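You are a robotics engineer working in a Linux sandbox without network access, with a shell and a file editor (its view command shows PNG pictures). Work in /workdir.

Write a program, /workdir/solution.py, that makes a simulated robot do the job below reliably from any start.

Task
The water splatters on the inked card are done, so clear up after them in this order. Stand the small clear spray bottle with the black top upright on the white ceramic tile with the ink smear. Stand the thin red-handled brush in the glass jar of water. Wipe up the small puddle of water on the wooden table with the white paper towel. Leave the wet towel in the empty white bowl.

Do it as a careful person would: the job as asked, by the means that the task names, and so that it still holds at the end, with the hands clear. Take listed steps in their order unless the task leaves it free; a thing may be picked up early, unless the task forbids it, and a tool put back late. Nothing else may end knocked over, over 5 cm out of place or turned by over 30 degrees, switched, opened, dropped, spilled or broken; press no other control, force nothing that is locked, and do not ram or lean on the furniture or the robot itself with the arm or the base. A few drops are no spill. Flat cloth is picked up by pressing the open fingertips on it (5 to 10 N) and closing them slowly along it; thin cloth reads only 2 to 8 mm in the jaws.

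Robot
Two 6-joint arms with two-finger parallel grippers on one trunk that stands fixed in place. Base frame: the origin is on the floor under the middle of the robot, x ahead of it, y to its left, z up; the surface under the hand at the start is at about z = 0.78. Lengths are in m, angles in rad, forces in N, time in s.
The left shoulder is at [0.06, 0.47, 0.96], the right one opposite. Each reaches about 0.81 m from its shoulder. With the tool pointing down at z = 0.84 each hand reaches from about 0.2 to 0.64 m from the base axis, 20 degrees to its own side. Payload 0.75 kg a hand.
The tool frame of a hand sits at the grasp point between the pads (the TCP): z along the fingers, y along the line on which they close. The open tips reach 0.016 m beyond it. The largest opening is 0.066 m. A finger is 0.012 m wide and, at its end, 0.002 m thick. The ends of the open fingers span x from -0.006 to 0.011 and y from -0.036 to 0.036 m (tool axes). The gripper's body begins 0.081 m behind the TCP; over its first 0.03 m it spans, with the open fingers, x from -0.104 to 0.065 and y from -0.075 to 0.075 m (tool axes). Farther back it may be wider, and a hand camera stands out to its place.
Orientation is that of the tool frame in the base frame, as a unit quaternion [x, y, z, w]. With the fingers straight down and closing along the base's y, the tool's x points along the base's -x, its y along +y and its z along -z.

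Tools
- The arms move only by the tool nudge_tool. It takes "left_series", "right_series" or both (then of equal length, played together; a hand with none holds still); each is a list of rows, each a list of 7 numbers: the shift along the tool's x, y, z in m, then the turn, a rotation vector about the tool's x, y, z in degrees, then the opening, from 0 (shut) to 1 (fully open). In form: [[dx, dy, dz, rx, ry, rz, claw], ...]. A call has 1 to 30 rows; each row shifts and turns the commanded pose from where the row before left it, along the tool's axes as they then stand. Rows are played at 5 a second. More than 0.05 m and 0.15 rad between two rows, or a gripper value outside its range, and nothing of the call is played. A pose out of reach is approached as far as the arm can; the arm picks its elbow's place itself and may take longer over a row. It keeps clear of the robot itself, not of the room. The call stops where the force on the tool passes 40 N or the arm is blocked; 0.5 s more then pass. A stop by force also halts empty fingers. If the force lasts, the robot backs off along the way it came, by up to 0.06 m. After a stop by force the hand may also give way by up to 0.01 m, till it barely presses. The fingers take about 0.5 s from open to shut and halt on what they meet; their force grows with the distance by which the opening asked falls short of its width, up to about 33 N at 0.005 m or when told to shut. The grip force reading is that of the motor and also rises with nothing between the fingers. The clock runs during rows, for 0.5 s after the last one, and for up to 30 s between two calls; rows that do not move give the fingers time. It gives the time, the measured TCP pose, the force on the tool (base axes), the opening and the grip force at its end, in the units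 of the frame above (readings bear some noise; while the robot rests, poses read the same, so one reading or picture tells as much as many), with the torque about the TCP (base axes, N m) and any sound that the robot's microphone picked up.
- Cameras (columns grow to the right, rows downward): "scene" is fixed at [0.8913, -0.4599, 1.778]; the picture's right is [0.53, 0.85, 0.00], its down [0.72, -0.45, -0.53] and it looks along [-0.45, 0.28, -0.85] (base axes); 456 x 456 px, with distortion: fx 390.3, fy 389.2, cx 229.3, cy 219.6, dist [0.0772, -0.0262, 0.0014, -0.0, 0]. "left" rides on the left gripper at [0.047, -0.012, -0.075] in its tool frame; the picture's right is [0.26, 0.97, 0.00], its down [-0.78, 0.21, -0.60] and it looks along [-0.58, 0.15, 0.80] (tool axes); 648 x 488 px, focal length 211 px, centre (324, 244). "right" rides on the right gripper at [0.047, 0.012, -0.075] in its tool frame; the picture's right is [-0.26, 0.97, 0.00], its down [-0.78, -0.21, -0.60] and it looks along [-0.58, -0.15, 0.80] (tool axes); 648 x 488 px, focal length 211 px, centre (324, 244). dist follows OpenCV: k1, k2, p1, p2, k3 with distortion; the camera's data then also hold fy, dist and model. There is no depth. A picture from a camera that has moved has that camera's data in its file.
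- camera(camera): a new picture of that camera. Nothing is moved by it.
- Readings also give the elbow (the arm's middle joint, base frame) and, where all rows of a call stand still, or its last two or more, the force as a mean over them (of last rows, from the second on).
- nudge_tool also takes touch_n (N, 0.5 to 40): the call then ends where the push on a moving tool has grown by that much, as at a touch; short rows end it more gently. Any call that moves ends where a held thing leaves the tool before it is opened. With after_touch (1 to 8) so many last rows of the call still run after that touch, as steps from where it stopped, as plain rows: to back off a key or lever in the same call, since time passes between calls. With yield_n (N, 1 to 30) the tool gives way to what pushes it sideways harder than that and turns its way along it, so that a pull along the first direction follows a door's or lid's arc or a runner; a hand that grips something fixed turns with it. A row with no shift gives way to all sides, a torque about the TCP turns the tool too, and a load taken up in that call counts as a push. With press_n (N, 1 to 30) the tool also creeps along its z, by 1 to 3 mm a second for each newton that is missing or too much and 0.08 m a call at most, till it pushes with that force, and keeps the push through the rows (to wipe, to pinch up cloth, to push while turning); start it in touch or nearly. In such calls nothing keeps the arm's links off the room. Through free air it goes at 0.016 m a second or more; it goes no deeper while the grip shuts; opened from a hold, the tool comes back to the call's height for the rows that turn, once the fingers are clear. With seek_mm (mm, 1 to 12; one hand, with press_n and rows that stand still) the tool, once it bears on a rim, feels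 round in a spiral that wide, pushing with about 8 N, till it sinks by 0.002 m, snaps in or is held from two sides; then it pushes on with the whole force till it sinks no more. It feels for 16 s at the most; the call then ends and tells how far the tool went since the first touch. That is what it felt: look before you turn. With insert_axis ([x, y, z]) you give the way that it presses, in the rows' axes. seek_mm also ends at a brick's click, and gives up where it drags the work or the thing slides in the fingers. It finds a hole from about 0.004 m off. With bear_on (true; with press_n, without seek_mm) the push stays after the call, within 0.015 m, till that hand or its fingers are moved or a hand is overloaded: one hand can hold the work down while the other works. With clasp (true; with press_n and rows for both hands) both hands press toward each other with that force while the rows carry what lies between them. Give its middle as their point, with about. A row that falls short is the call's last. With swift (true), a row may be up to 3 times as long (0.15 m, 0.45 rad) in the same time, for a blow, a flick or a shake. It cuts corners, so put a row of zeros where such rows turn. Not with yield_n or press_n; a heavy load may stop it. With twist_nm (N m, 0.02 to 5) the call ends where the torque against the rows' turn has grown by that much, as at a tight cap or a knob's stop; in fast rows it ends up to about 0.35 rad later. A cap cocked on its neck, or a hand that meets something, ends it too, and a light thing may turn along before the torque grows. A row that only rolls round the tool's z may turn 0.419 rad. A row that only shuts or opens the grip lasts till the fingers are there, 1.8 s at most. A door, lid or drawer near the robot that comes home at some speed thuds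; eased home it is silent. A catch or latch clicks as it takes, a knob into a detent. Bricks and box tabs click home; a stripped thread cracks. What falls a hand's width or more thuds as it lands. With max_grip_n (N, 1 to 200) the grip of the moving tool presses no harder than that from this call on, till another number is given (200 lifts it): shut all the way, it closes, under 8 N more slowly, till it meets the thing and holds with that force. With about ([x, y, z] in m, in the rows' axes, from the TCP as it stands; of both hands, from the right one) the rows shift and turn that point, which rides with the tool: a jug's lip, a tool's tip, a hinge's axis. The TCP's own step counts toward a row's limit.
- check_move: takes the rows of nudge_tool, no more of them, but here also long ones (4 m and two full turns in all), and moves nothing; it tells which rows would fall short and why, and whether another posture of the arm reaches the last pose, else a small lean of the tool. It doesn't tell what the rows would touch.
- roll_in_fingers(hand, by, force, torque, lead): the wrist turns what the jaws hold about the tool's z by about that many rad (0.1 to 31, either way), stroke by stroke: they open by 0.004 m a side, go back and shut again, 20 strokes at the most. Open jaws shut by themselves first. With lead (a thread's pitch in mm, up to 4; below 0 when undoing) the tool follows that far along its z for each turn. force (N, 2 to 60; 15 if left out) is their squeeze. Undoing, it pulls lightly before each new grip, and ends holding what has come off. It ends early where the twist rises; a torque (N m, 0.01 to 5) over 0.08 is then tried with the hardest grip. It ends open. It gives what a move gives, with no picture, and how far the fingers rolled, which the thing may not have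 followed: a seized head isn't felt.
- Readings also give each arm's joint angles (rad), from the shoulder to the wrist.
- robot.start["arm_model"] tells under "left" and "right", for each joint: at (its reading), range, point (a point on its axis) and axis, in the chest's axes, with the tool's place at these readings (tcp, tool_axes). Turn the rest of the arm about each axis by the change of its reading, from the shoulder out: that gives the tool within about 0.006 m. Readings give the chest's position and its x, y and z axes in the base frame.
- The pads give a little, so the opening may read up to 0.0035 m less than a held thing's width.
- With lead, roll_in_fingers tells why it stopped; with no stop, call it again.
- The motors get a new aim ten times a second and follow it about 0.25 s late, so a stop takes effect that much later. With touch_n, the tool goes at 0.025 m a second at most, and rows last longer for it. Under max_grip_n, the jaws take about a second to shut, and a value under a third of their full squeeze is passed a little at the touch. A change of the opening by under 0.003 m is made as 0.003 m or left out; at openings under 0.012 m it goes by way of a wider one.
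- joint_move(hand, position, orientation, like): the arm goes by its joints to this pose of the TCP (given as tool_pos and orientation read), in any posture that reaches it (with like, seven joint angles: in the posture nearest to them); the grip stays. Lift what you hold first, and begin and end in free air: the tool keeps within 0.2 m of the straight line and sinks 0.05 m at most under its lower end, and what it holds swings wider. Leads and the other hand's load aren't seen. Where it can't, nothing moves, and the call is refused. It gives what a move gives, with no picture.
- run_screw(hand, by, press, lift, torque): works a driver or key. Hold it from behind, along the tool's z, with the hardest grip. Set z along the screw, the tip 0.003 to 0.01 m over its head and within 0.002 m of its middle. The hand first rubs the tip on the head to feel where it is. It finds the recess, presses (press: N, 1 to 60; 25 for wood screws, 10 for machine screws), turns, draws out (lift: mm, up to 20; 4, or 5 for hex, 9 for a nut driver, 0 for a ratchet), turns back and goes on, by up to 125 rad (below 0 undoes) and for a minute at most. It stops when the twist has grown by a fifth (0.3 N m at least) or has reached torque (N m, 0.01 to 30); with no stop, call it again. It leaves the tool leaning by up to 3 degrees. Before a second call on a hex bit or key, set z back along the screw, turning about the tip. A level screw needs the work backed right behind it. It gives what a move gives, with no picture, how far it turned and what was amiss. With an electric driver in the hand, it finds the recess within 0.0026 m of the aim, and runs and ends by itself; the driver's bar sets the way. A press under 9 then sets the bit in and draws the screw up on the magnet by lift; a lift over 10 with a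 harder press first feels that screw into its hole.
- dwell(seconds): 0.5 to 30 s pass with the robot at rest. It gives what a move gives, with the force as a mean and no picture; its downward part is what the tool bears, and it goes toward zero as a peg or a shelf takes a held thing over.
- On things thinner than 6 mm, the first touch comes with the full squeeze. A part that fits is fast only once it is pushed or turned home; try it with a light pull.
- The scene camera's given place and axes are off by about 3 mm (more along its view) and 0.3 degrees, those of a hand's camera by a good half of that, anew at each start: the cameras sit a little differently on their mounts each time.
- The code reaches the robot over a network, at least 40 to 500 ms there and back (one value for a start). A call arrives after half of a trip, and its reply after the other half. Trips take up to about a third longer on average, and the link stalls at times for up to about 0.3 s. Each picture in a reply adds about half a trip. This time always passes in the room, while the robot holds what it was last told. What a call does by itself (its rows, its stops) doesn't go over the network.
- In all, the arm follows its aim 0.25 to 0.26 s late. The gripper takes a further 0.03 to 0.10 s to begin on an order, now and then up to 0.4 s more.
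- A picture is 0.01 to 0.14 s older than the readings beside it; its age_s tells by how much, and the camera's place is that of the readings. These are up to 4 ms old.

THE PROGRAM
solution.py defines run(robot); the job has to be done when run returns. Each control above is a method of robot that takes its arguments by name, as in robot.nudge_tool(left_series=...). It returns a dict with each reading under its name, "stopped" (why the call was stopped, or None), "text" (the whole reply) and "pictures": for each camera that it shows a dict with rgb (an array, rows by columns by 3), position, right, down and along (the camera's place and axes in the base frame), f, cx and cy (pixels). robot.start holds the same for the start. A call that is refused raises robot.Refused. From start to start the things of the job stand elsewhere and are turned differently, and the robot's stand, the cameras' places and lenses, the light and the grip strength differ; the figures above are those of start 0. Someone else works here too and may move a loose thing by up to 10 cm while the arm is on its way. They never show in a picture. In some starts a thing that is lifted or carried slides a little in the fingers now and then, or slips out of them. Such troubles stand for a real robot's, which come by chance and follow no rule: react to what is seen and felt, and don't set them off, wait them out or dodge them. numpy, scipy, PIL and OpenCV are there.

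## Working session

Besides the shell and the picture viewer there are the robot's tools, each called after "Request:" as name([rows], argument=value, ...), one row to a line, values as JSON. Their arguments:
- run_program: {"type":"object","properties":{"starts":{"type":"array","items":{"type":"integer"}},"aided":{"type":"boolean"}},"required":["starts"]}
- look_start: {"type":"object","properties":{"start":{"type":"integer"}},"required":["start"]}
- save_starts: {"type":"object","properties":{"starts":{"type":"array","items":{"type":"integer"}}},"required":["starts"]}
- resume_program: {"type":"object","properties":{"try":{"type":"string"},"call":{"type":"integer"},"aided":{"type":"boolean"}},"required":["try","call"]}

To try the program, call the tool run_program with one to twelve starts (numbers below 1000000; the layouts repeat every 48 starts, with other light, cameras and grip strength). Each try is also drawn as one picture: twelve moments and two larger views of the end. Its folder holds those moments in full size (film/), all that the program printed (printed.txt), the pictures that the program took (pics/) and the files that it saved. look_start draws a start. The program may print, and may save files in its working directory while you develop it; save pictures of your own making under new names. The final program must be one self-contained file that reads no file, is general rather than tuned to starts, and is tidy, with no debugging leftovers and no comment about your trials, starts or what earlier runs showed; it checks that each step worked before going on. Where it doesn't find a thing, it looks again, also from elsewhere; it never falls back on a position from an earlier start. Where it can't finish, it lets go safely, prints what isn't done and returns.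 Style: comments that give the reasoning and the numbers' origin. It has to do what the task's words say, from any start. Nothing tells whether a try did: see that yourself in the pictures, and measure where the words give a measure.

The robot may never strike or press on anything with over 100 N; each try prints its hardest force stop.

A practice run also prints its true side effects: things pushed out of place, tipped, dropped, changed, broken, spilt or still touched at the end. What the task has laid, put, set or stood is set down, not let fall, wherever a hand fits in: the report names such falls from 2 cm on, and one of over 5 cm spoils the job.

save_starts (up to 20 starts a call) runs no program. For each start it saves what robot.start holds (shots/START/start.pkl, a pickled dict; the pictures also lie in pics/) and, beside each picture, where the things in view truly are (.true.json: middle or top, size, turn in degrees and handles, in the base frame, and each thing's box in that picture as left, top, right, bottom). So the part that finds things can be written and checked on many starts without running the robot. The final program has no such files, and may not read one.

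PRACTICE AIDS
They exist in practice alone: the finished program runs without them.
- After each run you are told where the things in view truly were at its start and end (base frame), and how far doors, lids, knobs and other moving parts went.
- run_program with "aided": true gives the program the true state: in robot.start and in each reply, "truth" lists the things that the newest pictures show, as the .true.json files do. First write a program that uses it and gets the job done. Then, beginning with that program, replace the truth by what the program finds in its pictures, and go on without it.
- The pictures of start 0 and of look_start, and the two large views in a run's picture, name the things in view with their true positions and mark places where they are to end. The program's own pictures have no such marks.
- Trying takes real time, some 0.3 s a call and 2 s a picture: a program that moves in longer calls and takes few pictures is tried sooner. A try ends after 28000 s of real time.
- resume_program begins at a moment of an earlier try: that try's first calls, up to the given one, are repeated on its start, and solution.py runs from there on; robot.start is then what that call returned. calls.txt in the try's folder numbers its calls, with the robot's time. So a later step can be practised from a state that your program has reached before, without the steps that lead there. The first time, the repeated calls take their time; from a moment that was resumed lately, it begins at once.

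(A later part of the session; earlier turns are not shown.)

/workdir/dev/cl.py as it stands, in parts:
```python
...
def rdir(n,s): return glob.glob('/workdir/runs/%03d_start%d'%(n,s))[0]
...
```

View /workdir/dev/a.png

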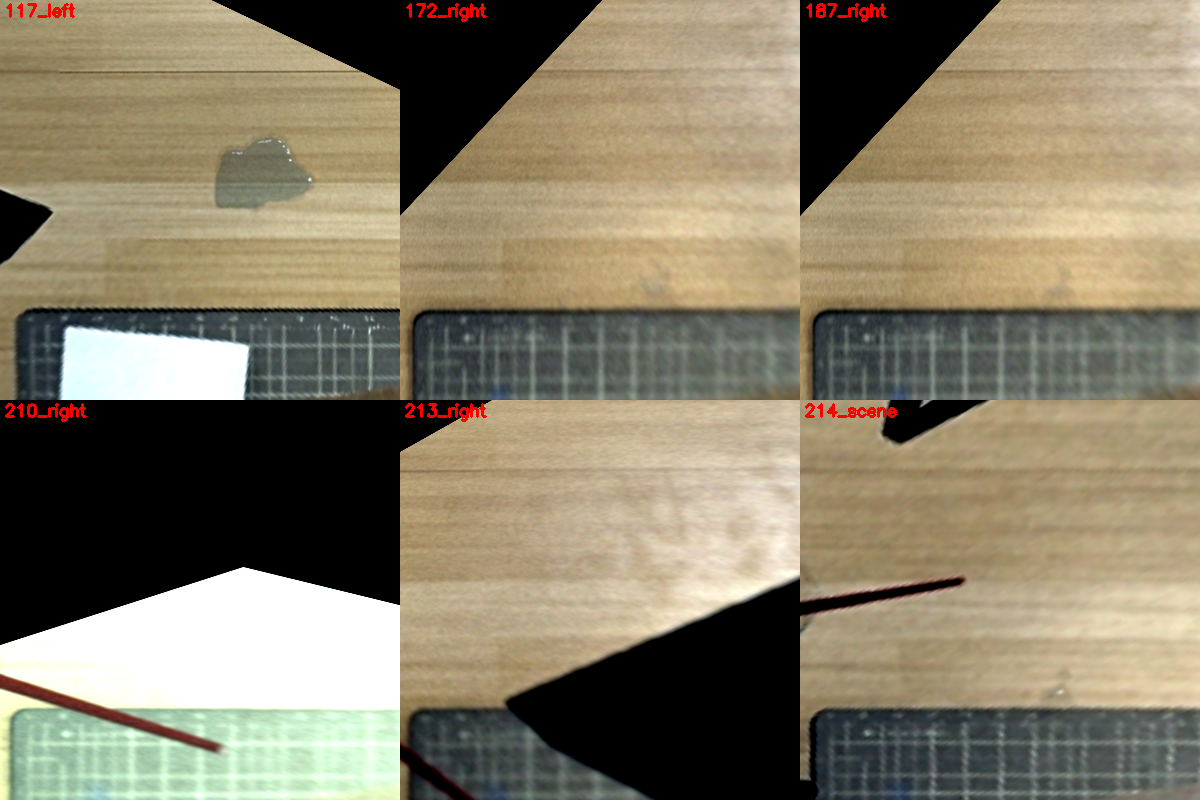

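Request:
run_program(starts=[480029,480030,480031,480032,480033,480047,480034,480046,480022,480016,480054,480060])

```text
start 480029: the program ran to its end; ended at 432 s after 214 calls; force stops 0; side effects: none; picture: runs/037_start480029/film.png
truly, at the start (base frame, m): mister bottle middle [0.42, 0.0, 0.831], turned -90.0 degrees; palette tile middle [0.653, -0.094, 0.783], turned 45.0 degrees; round brush middle [0.255, -0.135, 0.784], turned 60.0 degrees; water jar middle [0.44, -0.135, 0.823], turned -42.0 degrees; paper towel middle [0.62, 0.096, 0.784], its own corners [[0.525, 0.174, 0.785], [0.512, 0.037, 0.784], [0.716, 0.017, 0.785], [0.729, 0.154, 0.787]], 100% lying open; water dish middle [0.282, 0.375, 0.803], turned 78.0 degrees; spray button middle [0.42, 0.0, 0.904], slid to -0.0 (shut 0.0, open 0.006); spray top middle [0.42, 0.0, 0.843], turned -90.0 degrees
truly, at the end (base frame, m): mister bottle middle [0.652, -0.08, 0.838], turned -83.0 degrees; palette tile middle [0.653, -0.094, 0.783], turned 45.0 degrees; round brush middle [0.458, -0.129, 0.859], turned -164.0 degrees; water jar middle [0.44, -0.135, 0.823], turned -43.0 degrees; paper towel middle [0.273, 0.369, 0.796], its own corners [[0.228, 0.34, 0.81], [0.268, 0.323, 0.789], [0.326, 0.417, 0.785], [0.232, 0.41, 0.786]], 31% lying open; water dish middle [0.282, 0.375, 0.803], turned 78.0 degrees
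truly, parts that move: spray button slides from 0 (shut) to 6 (open) mm: -0 at the start, -0 to -0 on the way, -0 at the end; heat tool switch slides from 0 (shut) to 12 (open) mm: 0 at the start, 0 to 0 on the way, 0 at the end; embossing press lever turns from -18 (shut) to 0 (open) degrees: -18 at the start, -18 to -18 on the way, -18 at the end
Trouble: the brush is no longer where it was

start 480030: the program ran to its end; ended at 396 s after 171 calls; force stops 0; side effects: none; picture: runs/037_start480030/film.png
truly, at the start (base frame, m): mister bottle middle [0.42, -0.05, 0.831], turned -90.0 degrees; palette tile middle [0.727, -0.164, 0.783], turned 159.0 degrees; round brush middle [0.319, -0.308, 0.784], turned 68.0 degrees; water jar middle [0.42, -0.286, 0.823], turned -52.0 degrees; paper towel middle [0.62, 0.046, 0.784], its own corners [[0.525, 0.124, 0.785], [0.512, -0.013, 0.784], [0.716, -0.032, 0.785], [0.729, 0.105, 0.787]], 100% lying open; water dish middle [0.337, 0.417, 0.803], turned 128.0 degrees; spray button middle [0.42, -0.05, 0.904], slid to -0.0 (shut 0.0, open 0.006); spray top middle [0.42, -0.05, 0.843], turned -90.0 degrees
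truly, at the end (base frame, m): mister bottle middle [0.718, -0.156, 0.838], turned -79.0 degrees; palette tile middle [0.727, -0.164, 0.783], turned 159.0 degrees; round brush middle [0.437, -0.294, 0.859], turned 154.0 degrees; water jar middle [0.42, -0.286, 0.823], turned -52.0 degrees; paper towel middle [0.332, 0.404, 0.802], its own corners [[0.283, 0.365, 0.832], [0.381, 0.376, 0.796], [0.384, 0.466, 0.81], [0.294, 0.411, 0.785]], 26% lying open; water dish middle [0.337, 0.417, 0.803], turned 128.0 degrees
truly, parts that move: spray button slides from 0 (shut) to 6 (open) mm: -0 at the start, -0 to -0 on the way, -0 at the end; heat tool switch slides from 0 (shut) to 12 (open) mm: 0 at the start, 0 to 0 on the way, 0 at the end; embossing press lever turns from -18 (shut) to 0 (open) degrees: -18 at the start, -18 to -18 on the way, -18 at the end

start 480031: the program ran to its end; ended at 389 s after 194 calls; force stops 0; side effects: none; picture: runs/037_start480031/film.png
truly, at the start (base frame, m): mister bottle middle [0.42, -0.2, 0.831], turned -90.0 degrees; palette tile middle [0.712, -0.297, 0.783], turned -11.0 degrees; round brush middle [0.238, -0.434, 0.784], turned 108.0 degrees; water jar middle [0.42, -0.385, 0.823], turned -82.0 degrees; paper towel middle [0.62, -0.104, 0.784], its own corners [[0.525, -0.026, 0.785], [0.512, -0.163, 0.784], [0.716, -0.183, 0.785], [0.729, -0.046, 0.787]], 100% lying open; water dish middle [0.4, 0.132, 0.803], turned 168.0 degrees; spray button middle [0.42, -0.2, 0.904], slid to -0.0 (shut 0.0, open 0.006); spray top middle [0.42, -0.2, 0.843], turned -90.0 degrees; heat tool switch middle [0.65, -0.43, 0.834], slid to 0.0 (shut 0.0, open 0.012); heat tool middle [0.687, -0.43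, 0.805], turned -90.0 degrees; card offcut middle [0.566, 0.237, 0.783], its own corners [[0.578, 0.281, 0.783], [0.522, 0.225, 0.783], [0.554, 0.193, 0.783], [0.61, 0.25, 0.783]], 100% lying open
truly, at the end (base frame, m): mister bottle middle [0.709, -0.288, 0.838], turned -75.0 degrees; palette tile middle [0.712, -0.297, 0.783], turned -11.0 degrees; round brush middle [0.436, -0.395, 0.859], turned 144.0 degrees; water jar middle [0.42, -0.385, 0.823], turned -82.0 degrees; paper towel middle [0.4, 0.12, 0.8], its own corners [[0.353, 0.143, 0.785], [0.354, 0.067, 0.826], [0.447, 0.102, 0.805], [0.421, 0.191, 0.792]], 34% lying open; water dish middle [0.4, 0.132, 0.803], turned 168.0 degrees
truly, parts that move: spray button slides from 0 (shut) to 6 (open) mm: -0 at the start, -0 to -0 on the way, -0 at the end; heat tool switch slides from 0 (shut) to 12 (open) mm: 0 at the start, 0 to 0 on the way, 0 at the end; embossing press lever turns from -18 (shut) to 0 (open) degrees: -18 at the start, -18 to -18 on the way, -18 at the end

start 480032: the program ran to its end; ended at 432 s after 204 calls; force stops 0; side effects: none; picture: runs/037_start480032/film.png
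truly, at the start (base frame, m): mister bottle middle [0.42, -0.2, 0.831], turned -90.0 degrees; palette tile middle [0.7, -0.31, 0.783], turned 105.0 degrees; round brush middle [0.378, -0.452, 0.784], turned 14.0 degrees; water jar middle [0.302, -0.347, 0.823], turned 97.0 degrees; paper towel middle [0.62, -0.104, 0.784], its own corners [[0.525, -0.026, 0.785], [0.512, -0.163, 0.784], [0.716, -0.183, 0.785], [0.729, -0.046, 0.787]], 100% lying open; water dish middle [0.411, 0.302, 0.803], turned -82.0 degrees; spray button middle [0.42, -0.2, 0.904], slid to -0.0 (shut 0.0, open 0.006); spray top middle [0.42, -0.2, 0.843], turned -90.0 degrees
truly, at the end (base frame, m): mister bottle middle [0.704, -0.311, 0.838], turned -161.0 degrees; palette tile middle [0.7, -0.31, 0.783], turned 105.0 degrees; round brush middle [0.295, -0.33, 0.859], turned -79.0 degrees; water jar middle [0.302, -0.347, 0.823], turned 97.0 degrees; paper towel middle [0.401, 0.305, 0.797], its own corners [[0.35, 0.292, 0.785], [0.421, 0.252, 0.786], [0.417, 0.279, 0.814], [0.431, 0.37, 0.818]], 32% lying open; water dish middle [0.411, 0.302, 0.803], turned -82.0 degrees
truly, parts that move: spray button slides from 0 (shut) to 6 (open) mm: -0 at the start, -0 to -0 on the way, -0 at the end; heat tool switch slides from 0 (shut) to 12 (open) mm: 0 at the start, 0 to 0 on the way, 0 at the end; embossing press lever turns from -18 (shut) to 0 (open) degrees: -18 at the start, -18 to -18 on the way, -18 at the end

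start 480033: the program ran to its end; ended at 376 s after 171 calls; force stops 0; side effects: none; picture: runs/037_start480033/film.png
truly, at the start (base frame, m): mister bottle middle [0.42, -0.2, 0.831], turned -90.0 degrees; palette tile middle [0.669, -0.308, 0.783], turned 69.0 degrees; round brush middle [0.369, -0.371, 0.784], turned 111.0 degrees; water jar middle [0.463, -0.313, 0.823], turned 60.0 degrees; paper towel middle [0.62, -0.104, 0.784], its own corners [[0.525, -0.026, 0.785], [0.512, -0.163, 0.784], [0.716, -0.182, 0.785], [0.729, -0.045, 0.787]], 100% lying open; water dish middle [0.387, 0.297, 0.803], turned -146.0 degrees; spray button middle [0.42, -0.2, 0.904], slid to -0.0 (shut 0.0, open 0.006); spray top middle [0.42, -0.2, 0.843], turned -90.0 degrees
truly, at the end (base frame, m): mister bottle middle [0.665, -0.305, 0.838], turned -88.0 degrees; palette tile middle [0.669, -0.308, 0.783], turned 69.0 degrees; round brush middle [0.475, -0.299, 0.859], turned -126.0 degrees; water jar middle [0.463, -0.313, 0.823], turned 60.0 degrees; paper towel middle [0.373, 0.294, 0.794], its own corners [[0.335, 0.287, 0.785], [0.347, 0.252, 0.836], [0.449, 0.287, 0.785], [0.376, 0.365, 0.816]], 35% lying open; water dish middle [0.387, 0.297, 0.803], turned -146.0 degrees
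truly, parts that move: spray button slides from 0 (shut) to 6 (open) mm: -0 at the start, -0 to -0 on the way, -0 at the end; heat tool switch slides from 0 (shut) to 12 (open) mm: 0 at the start, 0 to 0 on the way, 0 at the end; embossing press lever turns from -18 (shut) to 0 (open) degrees: -18 at the start, -18 to -18 on the way, -18 at the end

start 480047: the program ran to its end; ended at 415 s after 175 calls; force stops 0; side effects: none; picture: runs/037_start480047/film.png
truly, at the start (base frame, m): mister bottle middle [0.42, 0.0, 0.831], turned -90.0 degrees; palette tile middle [0.727, -0.099, 0.783], turned 111.0 degrees; round brush middle [0.306, -0.384, 0.784], turned 59.0 degrees; water jar middle [0.425, -0.229, 0.823], turned -137.0 degrees; paper towel middle [0.62, 0.096, 0.784], its own corners [[0.525, 0.174, 0.785], [0.512, 0.037, 0.784], [0.716, 0.018, 0.785], [0.729, 0.155, 0.787]], 100% lying open; water dish middle [0.276, 0.405, 0.803], turned -10.0 degrees; spray button middle [0.42, 0.0, 0.904], slid to -0.0 (shut 0.0, open 0.006); spray top middle [0.42, 0.0, 0.843], turned -90.0 degrees; heat tool switch middle [0.65, -0.23, 0.834], slid to 0.0 (shut 0.0, open 0.012); heat tool middle [0.687, -0.23, 0.805], turned -90.0 degrees
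truly, at the end (base frame, m): mister bottle middle [0.706, -0.096, 0.838], turned -74.0 degrees; palette tile middle [0.727, -0.099, 0.783], turned 111.0 degrees; round brush middle [0.425, -0.21, 0.859], turned -104.0 degrees; water jar middle [0.425, -0.229, 0.823], turned -137.0 degrees; paper towel middle [0.267, 0.406, 0.8], its own corners [[0.283, 0.343, 0.785], [0.324, 0.381, 0.817], [0.309, 0.458, 0.792], [0.237, 0.425, 0.788]], 27% lying open; water dish middle [0.276, 0.405, 0.803], turned -10.0 degrees
truly, parts that move: spray button slides from 0 (shut) to 6 (open) mm: -0 at the start, -0 to -0 on the way, -0 at the end; heat tool switch slides from 0 (shut) to 12 (open) mm: 0 at the start, 0 to 0 on the way, 0 at the end; embossing press lever turns from -18 (shut) to 0 (open) degrees: -18 at the start, -18 to -18 on the way, -18 at the end

start 480034: the program ran to its end; ended at 402 s after 186 calls; force stops 0; side effects: none; picture: runs/037_start480034/film.png
truly, at the start (base frame, m): mister bottle middle [0.42, -0.2, 0.831], turned -90.0 degrees; palette tile middle [0.65, -0.289, 0.783], turned -132.0 degrees; round brush middle [0.31, -0.406, 0.784], turned -128.0 degrees; water jar middle [0.426, -0.343, 0.823], turned 59.0 degrees; paper towel middle [0.62, -0.104, 0.784], its own corners [[0.525, -0.026, 0.785], [0.512, -0.163, 0.784], [0.716, -0.182, 0.785], [0.729, -0.045, 0.787]], 100% lying open; water dish middle [0.336, 0.265, 0.803], turned -45.0 degrees; spray button middle [0.42, -0.2, 0.904], slid to -0.0 (shut 0.0, open 0.006); spray top middle [0.42, -0.2, 0.843], turned -90.0 degrees; card offcut middle [0.566, 0.237, 0.783], its own corners [[0.578, 0.281, 0.783], [0.522, 0.225, 0.783], [0.554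, 0.193, 0.783], [0.61, 0.25, 0.783]], 100% lying open
truly, at the end (base frame, m): mister bottle middle [0.635, -0.28, 0.838], turned -97.0 degrees; palette tile middle [0.65, -0.289, 0.783], turned -132.0 degrees; round brush middle [0.429, -0.325, 0.859], turned -101.0 degrees; water jar middle [0.426, -0.343, 0.823], turned 60.0 degrees; paper towel middle [0.332, 0.274, 0.799], its own corners [[0.3, 0.275, 0.8], [0.341, 0.243, 0.79], [0.404, 0.255, 0.816], [0.339, 0.343, 0.836]], 37% lying open; water dish middle [0.336, 0.265, 0.803], turned -45.0 degrees
truly, parts that move: spray button slides from 0 (shut) to 6 (open) mm: -0 at the start, -0 to -0 on the way, -0 at the end; heat tool switch slides from 0 (shut) to 12 (open) mm: 0 at the start, 0 to 0 on the way, 0 at the end; embossing press lever turns from -18 (shut) to 0 (open) degrees: -18 at the start, -18 to -18 on the way, -18 at the end
Trouble: stopped in row 6 (right hand): the held thing left the tool; the commanded pose is now the measured one

start 480046: the program ran to its end; ended at 388 s after 173 calls; force stops 0; side effects: none; picture: runs/037_start480046/film.png
truly, at the start (base frame, m): mister bottle middle [0.42, 0.05, 0.831], turned -90.0 degrees; palette tile middle [0.613, -0.03, 0.783], turned 11.0 degrees; round brush middle [0.322, -0.161, 0.784], turned 123.0 degrees; water jar middle [0.447, -0.13, 0.823], turned -156.0 degrees; paper towel middle [0.62, 0.146, 0.784], its own corners [[0.525, 0.224, 0.785], [0.512, 0.087, 0.784], [0.716, 0.067, 0.785], [0.729, 0.204, 0.787]], 100% lying open; water dish middle [0.391, 0.451, 0.803], turned 168.0 degrees; spray button middle [0.42, 0.05, 0.904], slid to -0.0 (shut 0.0, open 0.006); spray top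 middle [0.42, 0.05, 0.843], turned -90.0 degrees
truly, at the end (base frame, m): mister bottle middle [0.598, -0.018, 0.838], turned -91.0 degrees; palette tile middle [0.613, -0.03, 0.783], turned 11.0 degrees; round brush middle [0.452, -0.111, 0.859], turned -116.0 degrees; water jar middle [0.447, -0.13, 0.823], turned -156.0 degrees; paper towel middle [0.389, 0.448, 0.796], its own corners [[0.443, 0.488, 0.795], [0.334, 0.439, 0.785], [0.369, 0.394, 0.797], [0.444, 0.433, 0.789]], 28% lying open; water dish middle [0.391, 0.451, 0.803], turned 168.0 degrees
truly, parts that move: spray button slides from 0 (shut) to 6 (open) mm: -0 at the start, -0 to -0 on the way, -0 at the end; heat tool switch slides from 0 (shut) to 12 (open) mm: 0 at the start, 0 to 0 on the way, 0 at the end; embossing press lever turns from -18 (shut) to 0 (open) degrees: -18 at the start, -18 to -18 on the way, -18 at the end

start 480022: the program ran to its end; ended at 446 s after 187 calls; force stops 0; side effects: none; picture: runs/037_start480022/film.png
truly, at the start (base frame, m): mister bottle middle [0.42, -0.05, 0.831], turned -90.0 degrees; palette tile middle [0.711, -0.159, 0.783], turned 99.0 degrees; round brush middle [0.346, -0.432, 0.784], turned 122.0 degrees; water jar middle [0.411, -0.194, 0.823], turned -166.0 degrees; paper towel middle [0.62, 0.046, 0.784], its own corners [[0.525, 0.124, 0.785], [0.512, -0.013, 0.784], [0.716, -0.033, 0.785], [0.729, 0.104, 0.787]], 100% lying open; water dish middle [0.313, 0.341, 0.803], turned -140.0 degrees; spray button middle [0.42, -0.05, 0.904], slid to -0.0 (shut 0.0, open 0.006); spray top middle [0.42, -0.05, 0.843], turned -90.0 degrees
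truly, at the end (base frame, m): mister bottle middle [0.708, -0.152, 0.838], turned -90.0 degrees; palette tile middle [0.711, -0.159, 0.783], turned 99.0 degrees; round brush middle [0.43, -0.195, 0.859], turned -179.0 degrees; water jar middle [0.411, -0.194, 0.823], turned -166.0 degrees; paper towel middle [0.303, 0.345, 0.799], its own corners [[0.259, 0.393, 0.835], [0.29, 0.302, 0.788], [0.327, 0.283, 0.822], [0.349, 0.359, 0.785]], 26% lying open; water dish middle [0.313, 0.341, 0.803], turned -140.0 degrees
truly, parts that move: spray button slides from 0 (shut) to 6 (open) mm: -0 at the start, -0 to -0 on the way, -0 at the end; embossing press lever turns from -18 (shut) to 0 (open) degrees: -18 at the start, -18 to -18 on the way, -18 at the end; heat tool switch slides from 0 (shut) to 12 (open) mm: 0 at the start, 0 to 0 on the way, 0 at the end
Trouble: stopped in row 3 (left hand): the held thing left the tool; the commanded pose is now the measured one

start 480016: the program ran to its end; ended at 358 s after 167 calls; force stops 0; side effects: none; picture: runs/037_start480016/film.png
truly, at the start (base frame, m): mister bottle middle [0.42, -0.05, 0.831], turned -90.0 degrees; palette tile middle [0.631, -0.147, 0.783], turned 153.0 degrees; round brush middle [0.27, -0.269, 0.784], turned -42.0 degrees; water jar middle [0.457, -0.226, 0.823], turned 8.0 degrees; paper towel middle [0.62, 0.046, 0.784], its own corners [[0.525, 0.124, 0.785], [0.512, -0.013, 0.784], [0.716, -0.032, 0.785], [0.729, 0.105, 0.787]], 100% lying open; water dish middle [0.324, 0.332, 0.803], turned 173.0 degrees; spray button middle [0.42, -0.05, 0.904], slid to -0.0 (shut 0.0, open 0.006); spray top middle [0.42, -0.05, 0.843], turned -90.0 degrees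; heat tool switch middle [0.65, -0.28, 0.834], slid to 0.0 (shut 0.0, open 0.012)
truly, at the end (base frame, m): mister bottle middle [0.625, -0.14, 0.838], turned -97.0 degrees; palette tile middle [0.631, -0.147, 0.783], turned 153.0 degrees; round brush middle [0.471, -0.238, 0.859], turned 151.0 degrees; water jar middle [0.457, -0.226, 0.823], turned 8.0 degrees; paper towel middle [0.307, 0.331, 0.801], its own corners [[0.373, 0.371, 0.791], [0.297, 0.377, 0.785], [0.288, 0.296, 0.793], [0.346, 0.319, 0.788]], 23% lying open; water dish middle [0.324, 0.332, 0.803], turned 173.0 degrees
truly, parts that move: spray button slides from 0 (shut) to 6 (open) mm: -0 at the start, -0 to -0 on the way, -0 at the end; heat tool switch slides from 0 (shut) to 12 (open) mm: 0 at the start, 0 to 0 on the way, 0 at the end; embossing press lever turns from -18 (shut) to 0 (open) degrees: -18 at the start, -18 to -18 on the way, -18 at the end

start 480054: the program ran to its end; ended at 401 s after 195 calls; force stops 0; side effects: none; picture: runs/037_start480054/film.png
truly, at the start (base frame, m): mister bottle middle [0.42, 0.1, 0.831], turned -90.0 degrees; palette tile middle [0.571, 0.012, 0.783], turned -160.0 degrees; round brush middle [0.318, -0.12, 0.784], turned 166.0 degrees; water jar middle [0.43, -0.029, 0.823], turned 171.0 degrees; paper towel middle [0.62, 0.196, 0.784], its own corners [[0.525, 0.274, 0.785], [0.512, 0.137, 0.784], [0.716, 0.118, 0.785], [0.729, 0.255, 0.787]], 100% lying open; water dish middle [0.402, 0.455, 0.803], turned -2.0 degrees; spray button middle [0.42, 0.1, 0.904], slid to -0.0 (shut 0.0, open 0.006); spray top middle [0.42, 0.1, 0.843], turned -90.0 degrees; heat tool switch middle [0.65, -0.13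, 0.834], slid to 0.0 (shut 0.0, open 0.012)
truly, at the end (base frame, m): mister bottle middle [0.564, 0.009, 0.838], turned -63.0 degrees; palette tile middle [0.571, 0.012, 0.783], turned -160.0 degrees; round brush middle [0.448, -0.023, 0.859], turned -156.0 degrees; water jar middle [0.43, -0.029, 0.823], turned 171.0 degrees; paper towel middle [0.39, 0.45, 0.797], its own corners [[0.365, 0.411, 0.786], [0.428, 0.45, 0.785], [0.406, 0.504, 0.785], [0.386, 0.484, 0.786]], 22% lying open; water dish middle [0.402, 0.455, 0.803], turned -2.0 degrees
truly, parts that move: spray button slides from 0 (shut) to 6 (open) mm: -0 at the start, -0 to -0 on the way, -0 at the end; heat tool switch slides from 0 (shut) to 12 (open) mm: 0 at the start, 0 to 0 on the way, 0 at the end; embossing press lever turns from -18 (shut) to 0 (open) degrees: -18 at the start, -18 to -18 on the way, -18 at the end

start 480060: the program ran to its end; ended at 369 s after 168 calls; force stops 0; side effects: none; picture: runs/037_start480060/film.png
truly, at the start (base frame, m): mister bottle middle [0.42, 0.0, 0.831], turned -90.0 degrees; palette tile middle [0.728, -0.101, 0.783], turned 51.0 degrees; round brush middle [0.429, -0.347, 0.784], turned -61.0 degrees; water jar middle [0.375, -0.108, 0.823], turned -75.0 degrees; paper towel middle [0.62, 0.096, 0.784], its own corners [[0.525, 0.174, 0.785], [0.512, 0.037, 0.784], [0.716, 0.017, 0.785], [0.729, 0.154, 0.787]], 100% lying open; water dish middle [0.297, 0.463, 0.803], turned -74.0 degrees; spray button middle [0.42, 0.0, 0.904], slid to -0.0 (shut 0.0, open 0.006); spray top middle [0.42, 0.0, 0.843], turned -90.0 degrees; heat tool switch middle [0.65, -0.23, 0.834], slid to 0.0 (shut 0.0, open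 0.012); heat tool middle [0.687, -0.23, 0.805], turned -90.0 degrees
truly, at the end (base frame, m): mister bottle middle [0.719, -0.094, 0.838], turned -49.0 degrees; palette tile middle [0.728, -0.101, 0.783], turned 51.0 degrees; round brush middle [0.375, -0.09, 0.859], turned -98.0 degrees; water jar middle [0.375, -0.108, 0.823], turned -75.0 degrees; paper towel middle [0.283, 0.448, 0.797], its own corners [[0.332, 0.484, 0.808], [0.235, 0.465, 0.792], [0.258, 0.416, 0.785], [0.323, 0.42, 0.785]], 20% lying open; water dish middle [0.297, 0.463, 0.803], turned -74.0 degrees
truly, parts that move: spray button slides from 0 (shut) to 6 (open) mm: -0 at the start, -0 to -0 on the way, -0 at the end; heat tool switch slides from 0 (shut) to 12 (open) mm: 0 at the start, 0 to 0 on the way, 0 at the end; embossing press lever turns from -18 (shut) to 0 (open) degrees: -18 at the start, -18 to -18 on the way, -18 at the end
```

```bash
cd /workdir/dev; python ends2.py 37; mkdir -p old9; cp p?_*.py old9/; cp ../solution.py old9/solution_clean.py; cp ../solution.py keep.py
```

```text
(no output)
```

View /workdir/dev/a.png

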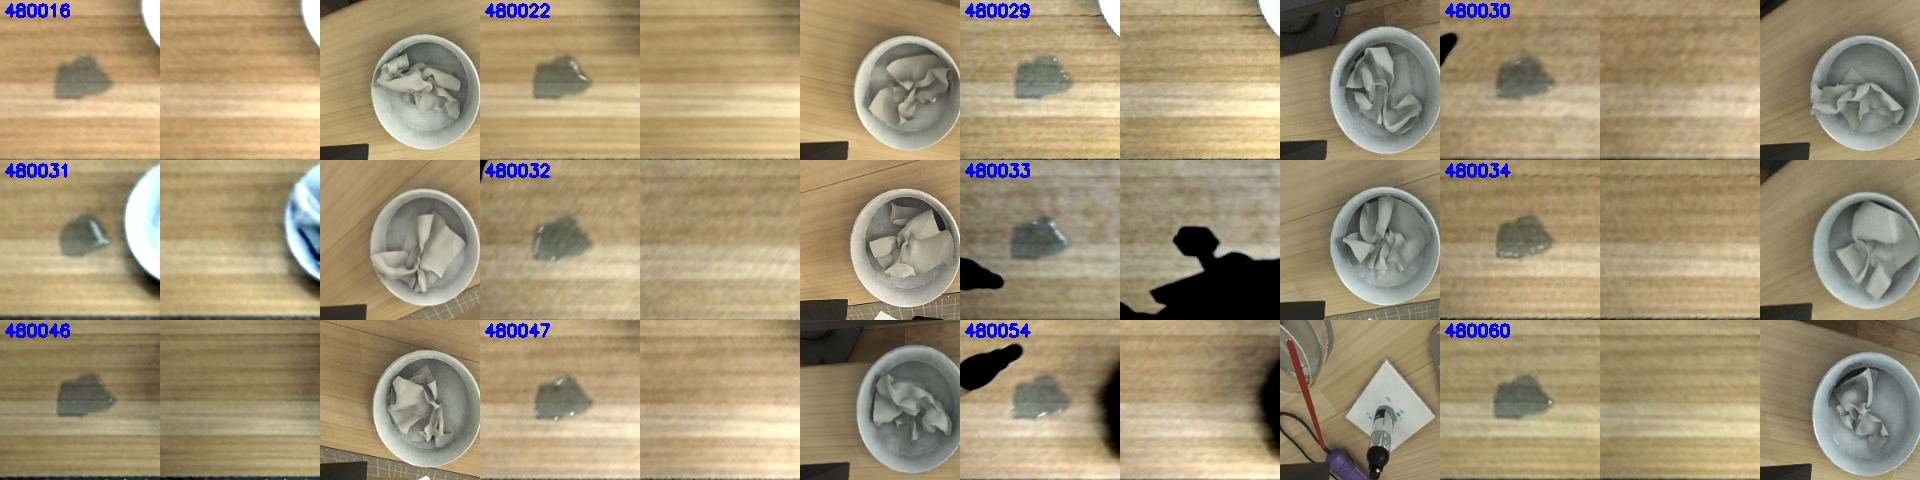

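```bash
cd /workdir/dev; cat > t9.py <<'E'
from cl import *
ims=[]
for s,f in ((480033,None),(480054,None)):
    d=rdir(37,s); fs=sorted(glob.glob(d+'/film/*.png')); print([x.split('/')[-1] for x in fs][-4:]); print(' '.join(x.split('/')[-1][:-4] for x in sorted(glob.glob(d+'/pics/*.png'))[-22:]))
d=rdir(37,480034); print(' '.join(x.split('/')[-1][:-4] for x in sorted(glob.glob(d+'/pics/*.png'))[10:50]))
E
python t9.py; grep -n "left the tool" ../runs/037_start480034/calls.txt ../runs/03[67]_start4800{20,24,27,22}/calls.txt 2>/dev/null | cut -c1-220; sed -n 70,90p ../runs/037_start480034/calls.txt | cut -c1-160
```

```text
['08_244s.png', '09_311s.png', '10_344s.png', '11_376s.png']
112_right 113_scene 115_right 116_scene 120_right 136_right 137_scene 142_left 168_right 169_scene 174_left 175_right 176_scene 178_left 179_right 180_scene 187_left 188_scene 191_right 192_scene 194_right 195_scene
['08_254s.png', '09_308s.png', '10_367s.png', '11_401s.png']
141_left 142_scene 144_left 145_scene 149_left 163_left 164_scene 168_left 194_right 195_scene 200_left 201_right 202_scene 204_left 205_right 206_scene 213_left 214_scene 216_left 217_scene 220_right 221_scene
023_right 026_right 027_scene 031_right 033_right 036_right 040_right 042_right 046_right 047_left 048_scene 050_right 051_left 052_scene 065_right 066_scene 068_right 069_scene 073_right 075_right 077_right 090_right 091_scene 095_right 097_right 099_right 110_right 111_left 112_scene 114_right 115_left 116_scene 118_right 119_left 120_scene 128_right 129_scene 131_right 132_scene 134_right
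70 156.7 s nudge_tool
71 158.5 s nudge_tool
72 160.4 s nudge_tool
73 162.4 s nudge_tool
74 162.6 s camera
75 163.0 s camera
76 170.1 s nudge_tool
77 172.1 s nudge_tool
78 172.3 s camera
79 174.7 s nudge_tool
80 174.9 s camera
81 176.8 s nudge_tool
82 177.0 s camera
83 178.8 s nudge_tool
84 180.6 s nudge_tool
85 182.3 s nudge_tool
86 184.4 s nudge_tool
87 186.3 s nudge_tool
88 188.7 s nudge_tool
89 192.2 s nudge_tool
90 196.0 s nudge_tool
```

```bash
cd /workdir/dev; cat > t9.py <<'E'
from cl import *
ims=[]
for s,k in ((480033,115),(480033,168),(480054,213),(480034,68),(480034,77),(480034,90)):
    f=glob.glob(rdir(37,s)+'/pics/%03d_*.png'%k)[0]; im=cv2.resize(cv2.imread(f),(486,366),interpolation=cv2.INTER_AREA); cv2.putText(im,'%d %s'%(s,f.split('/')[-1]),(4,358),0,0.55,(0,255,255),1); ims.append(im)
cv2.imwrite('a.png',np.vstack([np.hstack(ims[:3]),np.hstack(ims[3:])]))
E
python t9.py
```

```text
(no output)
```

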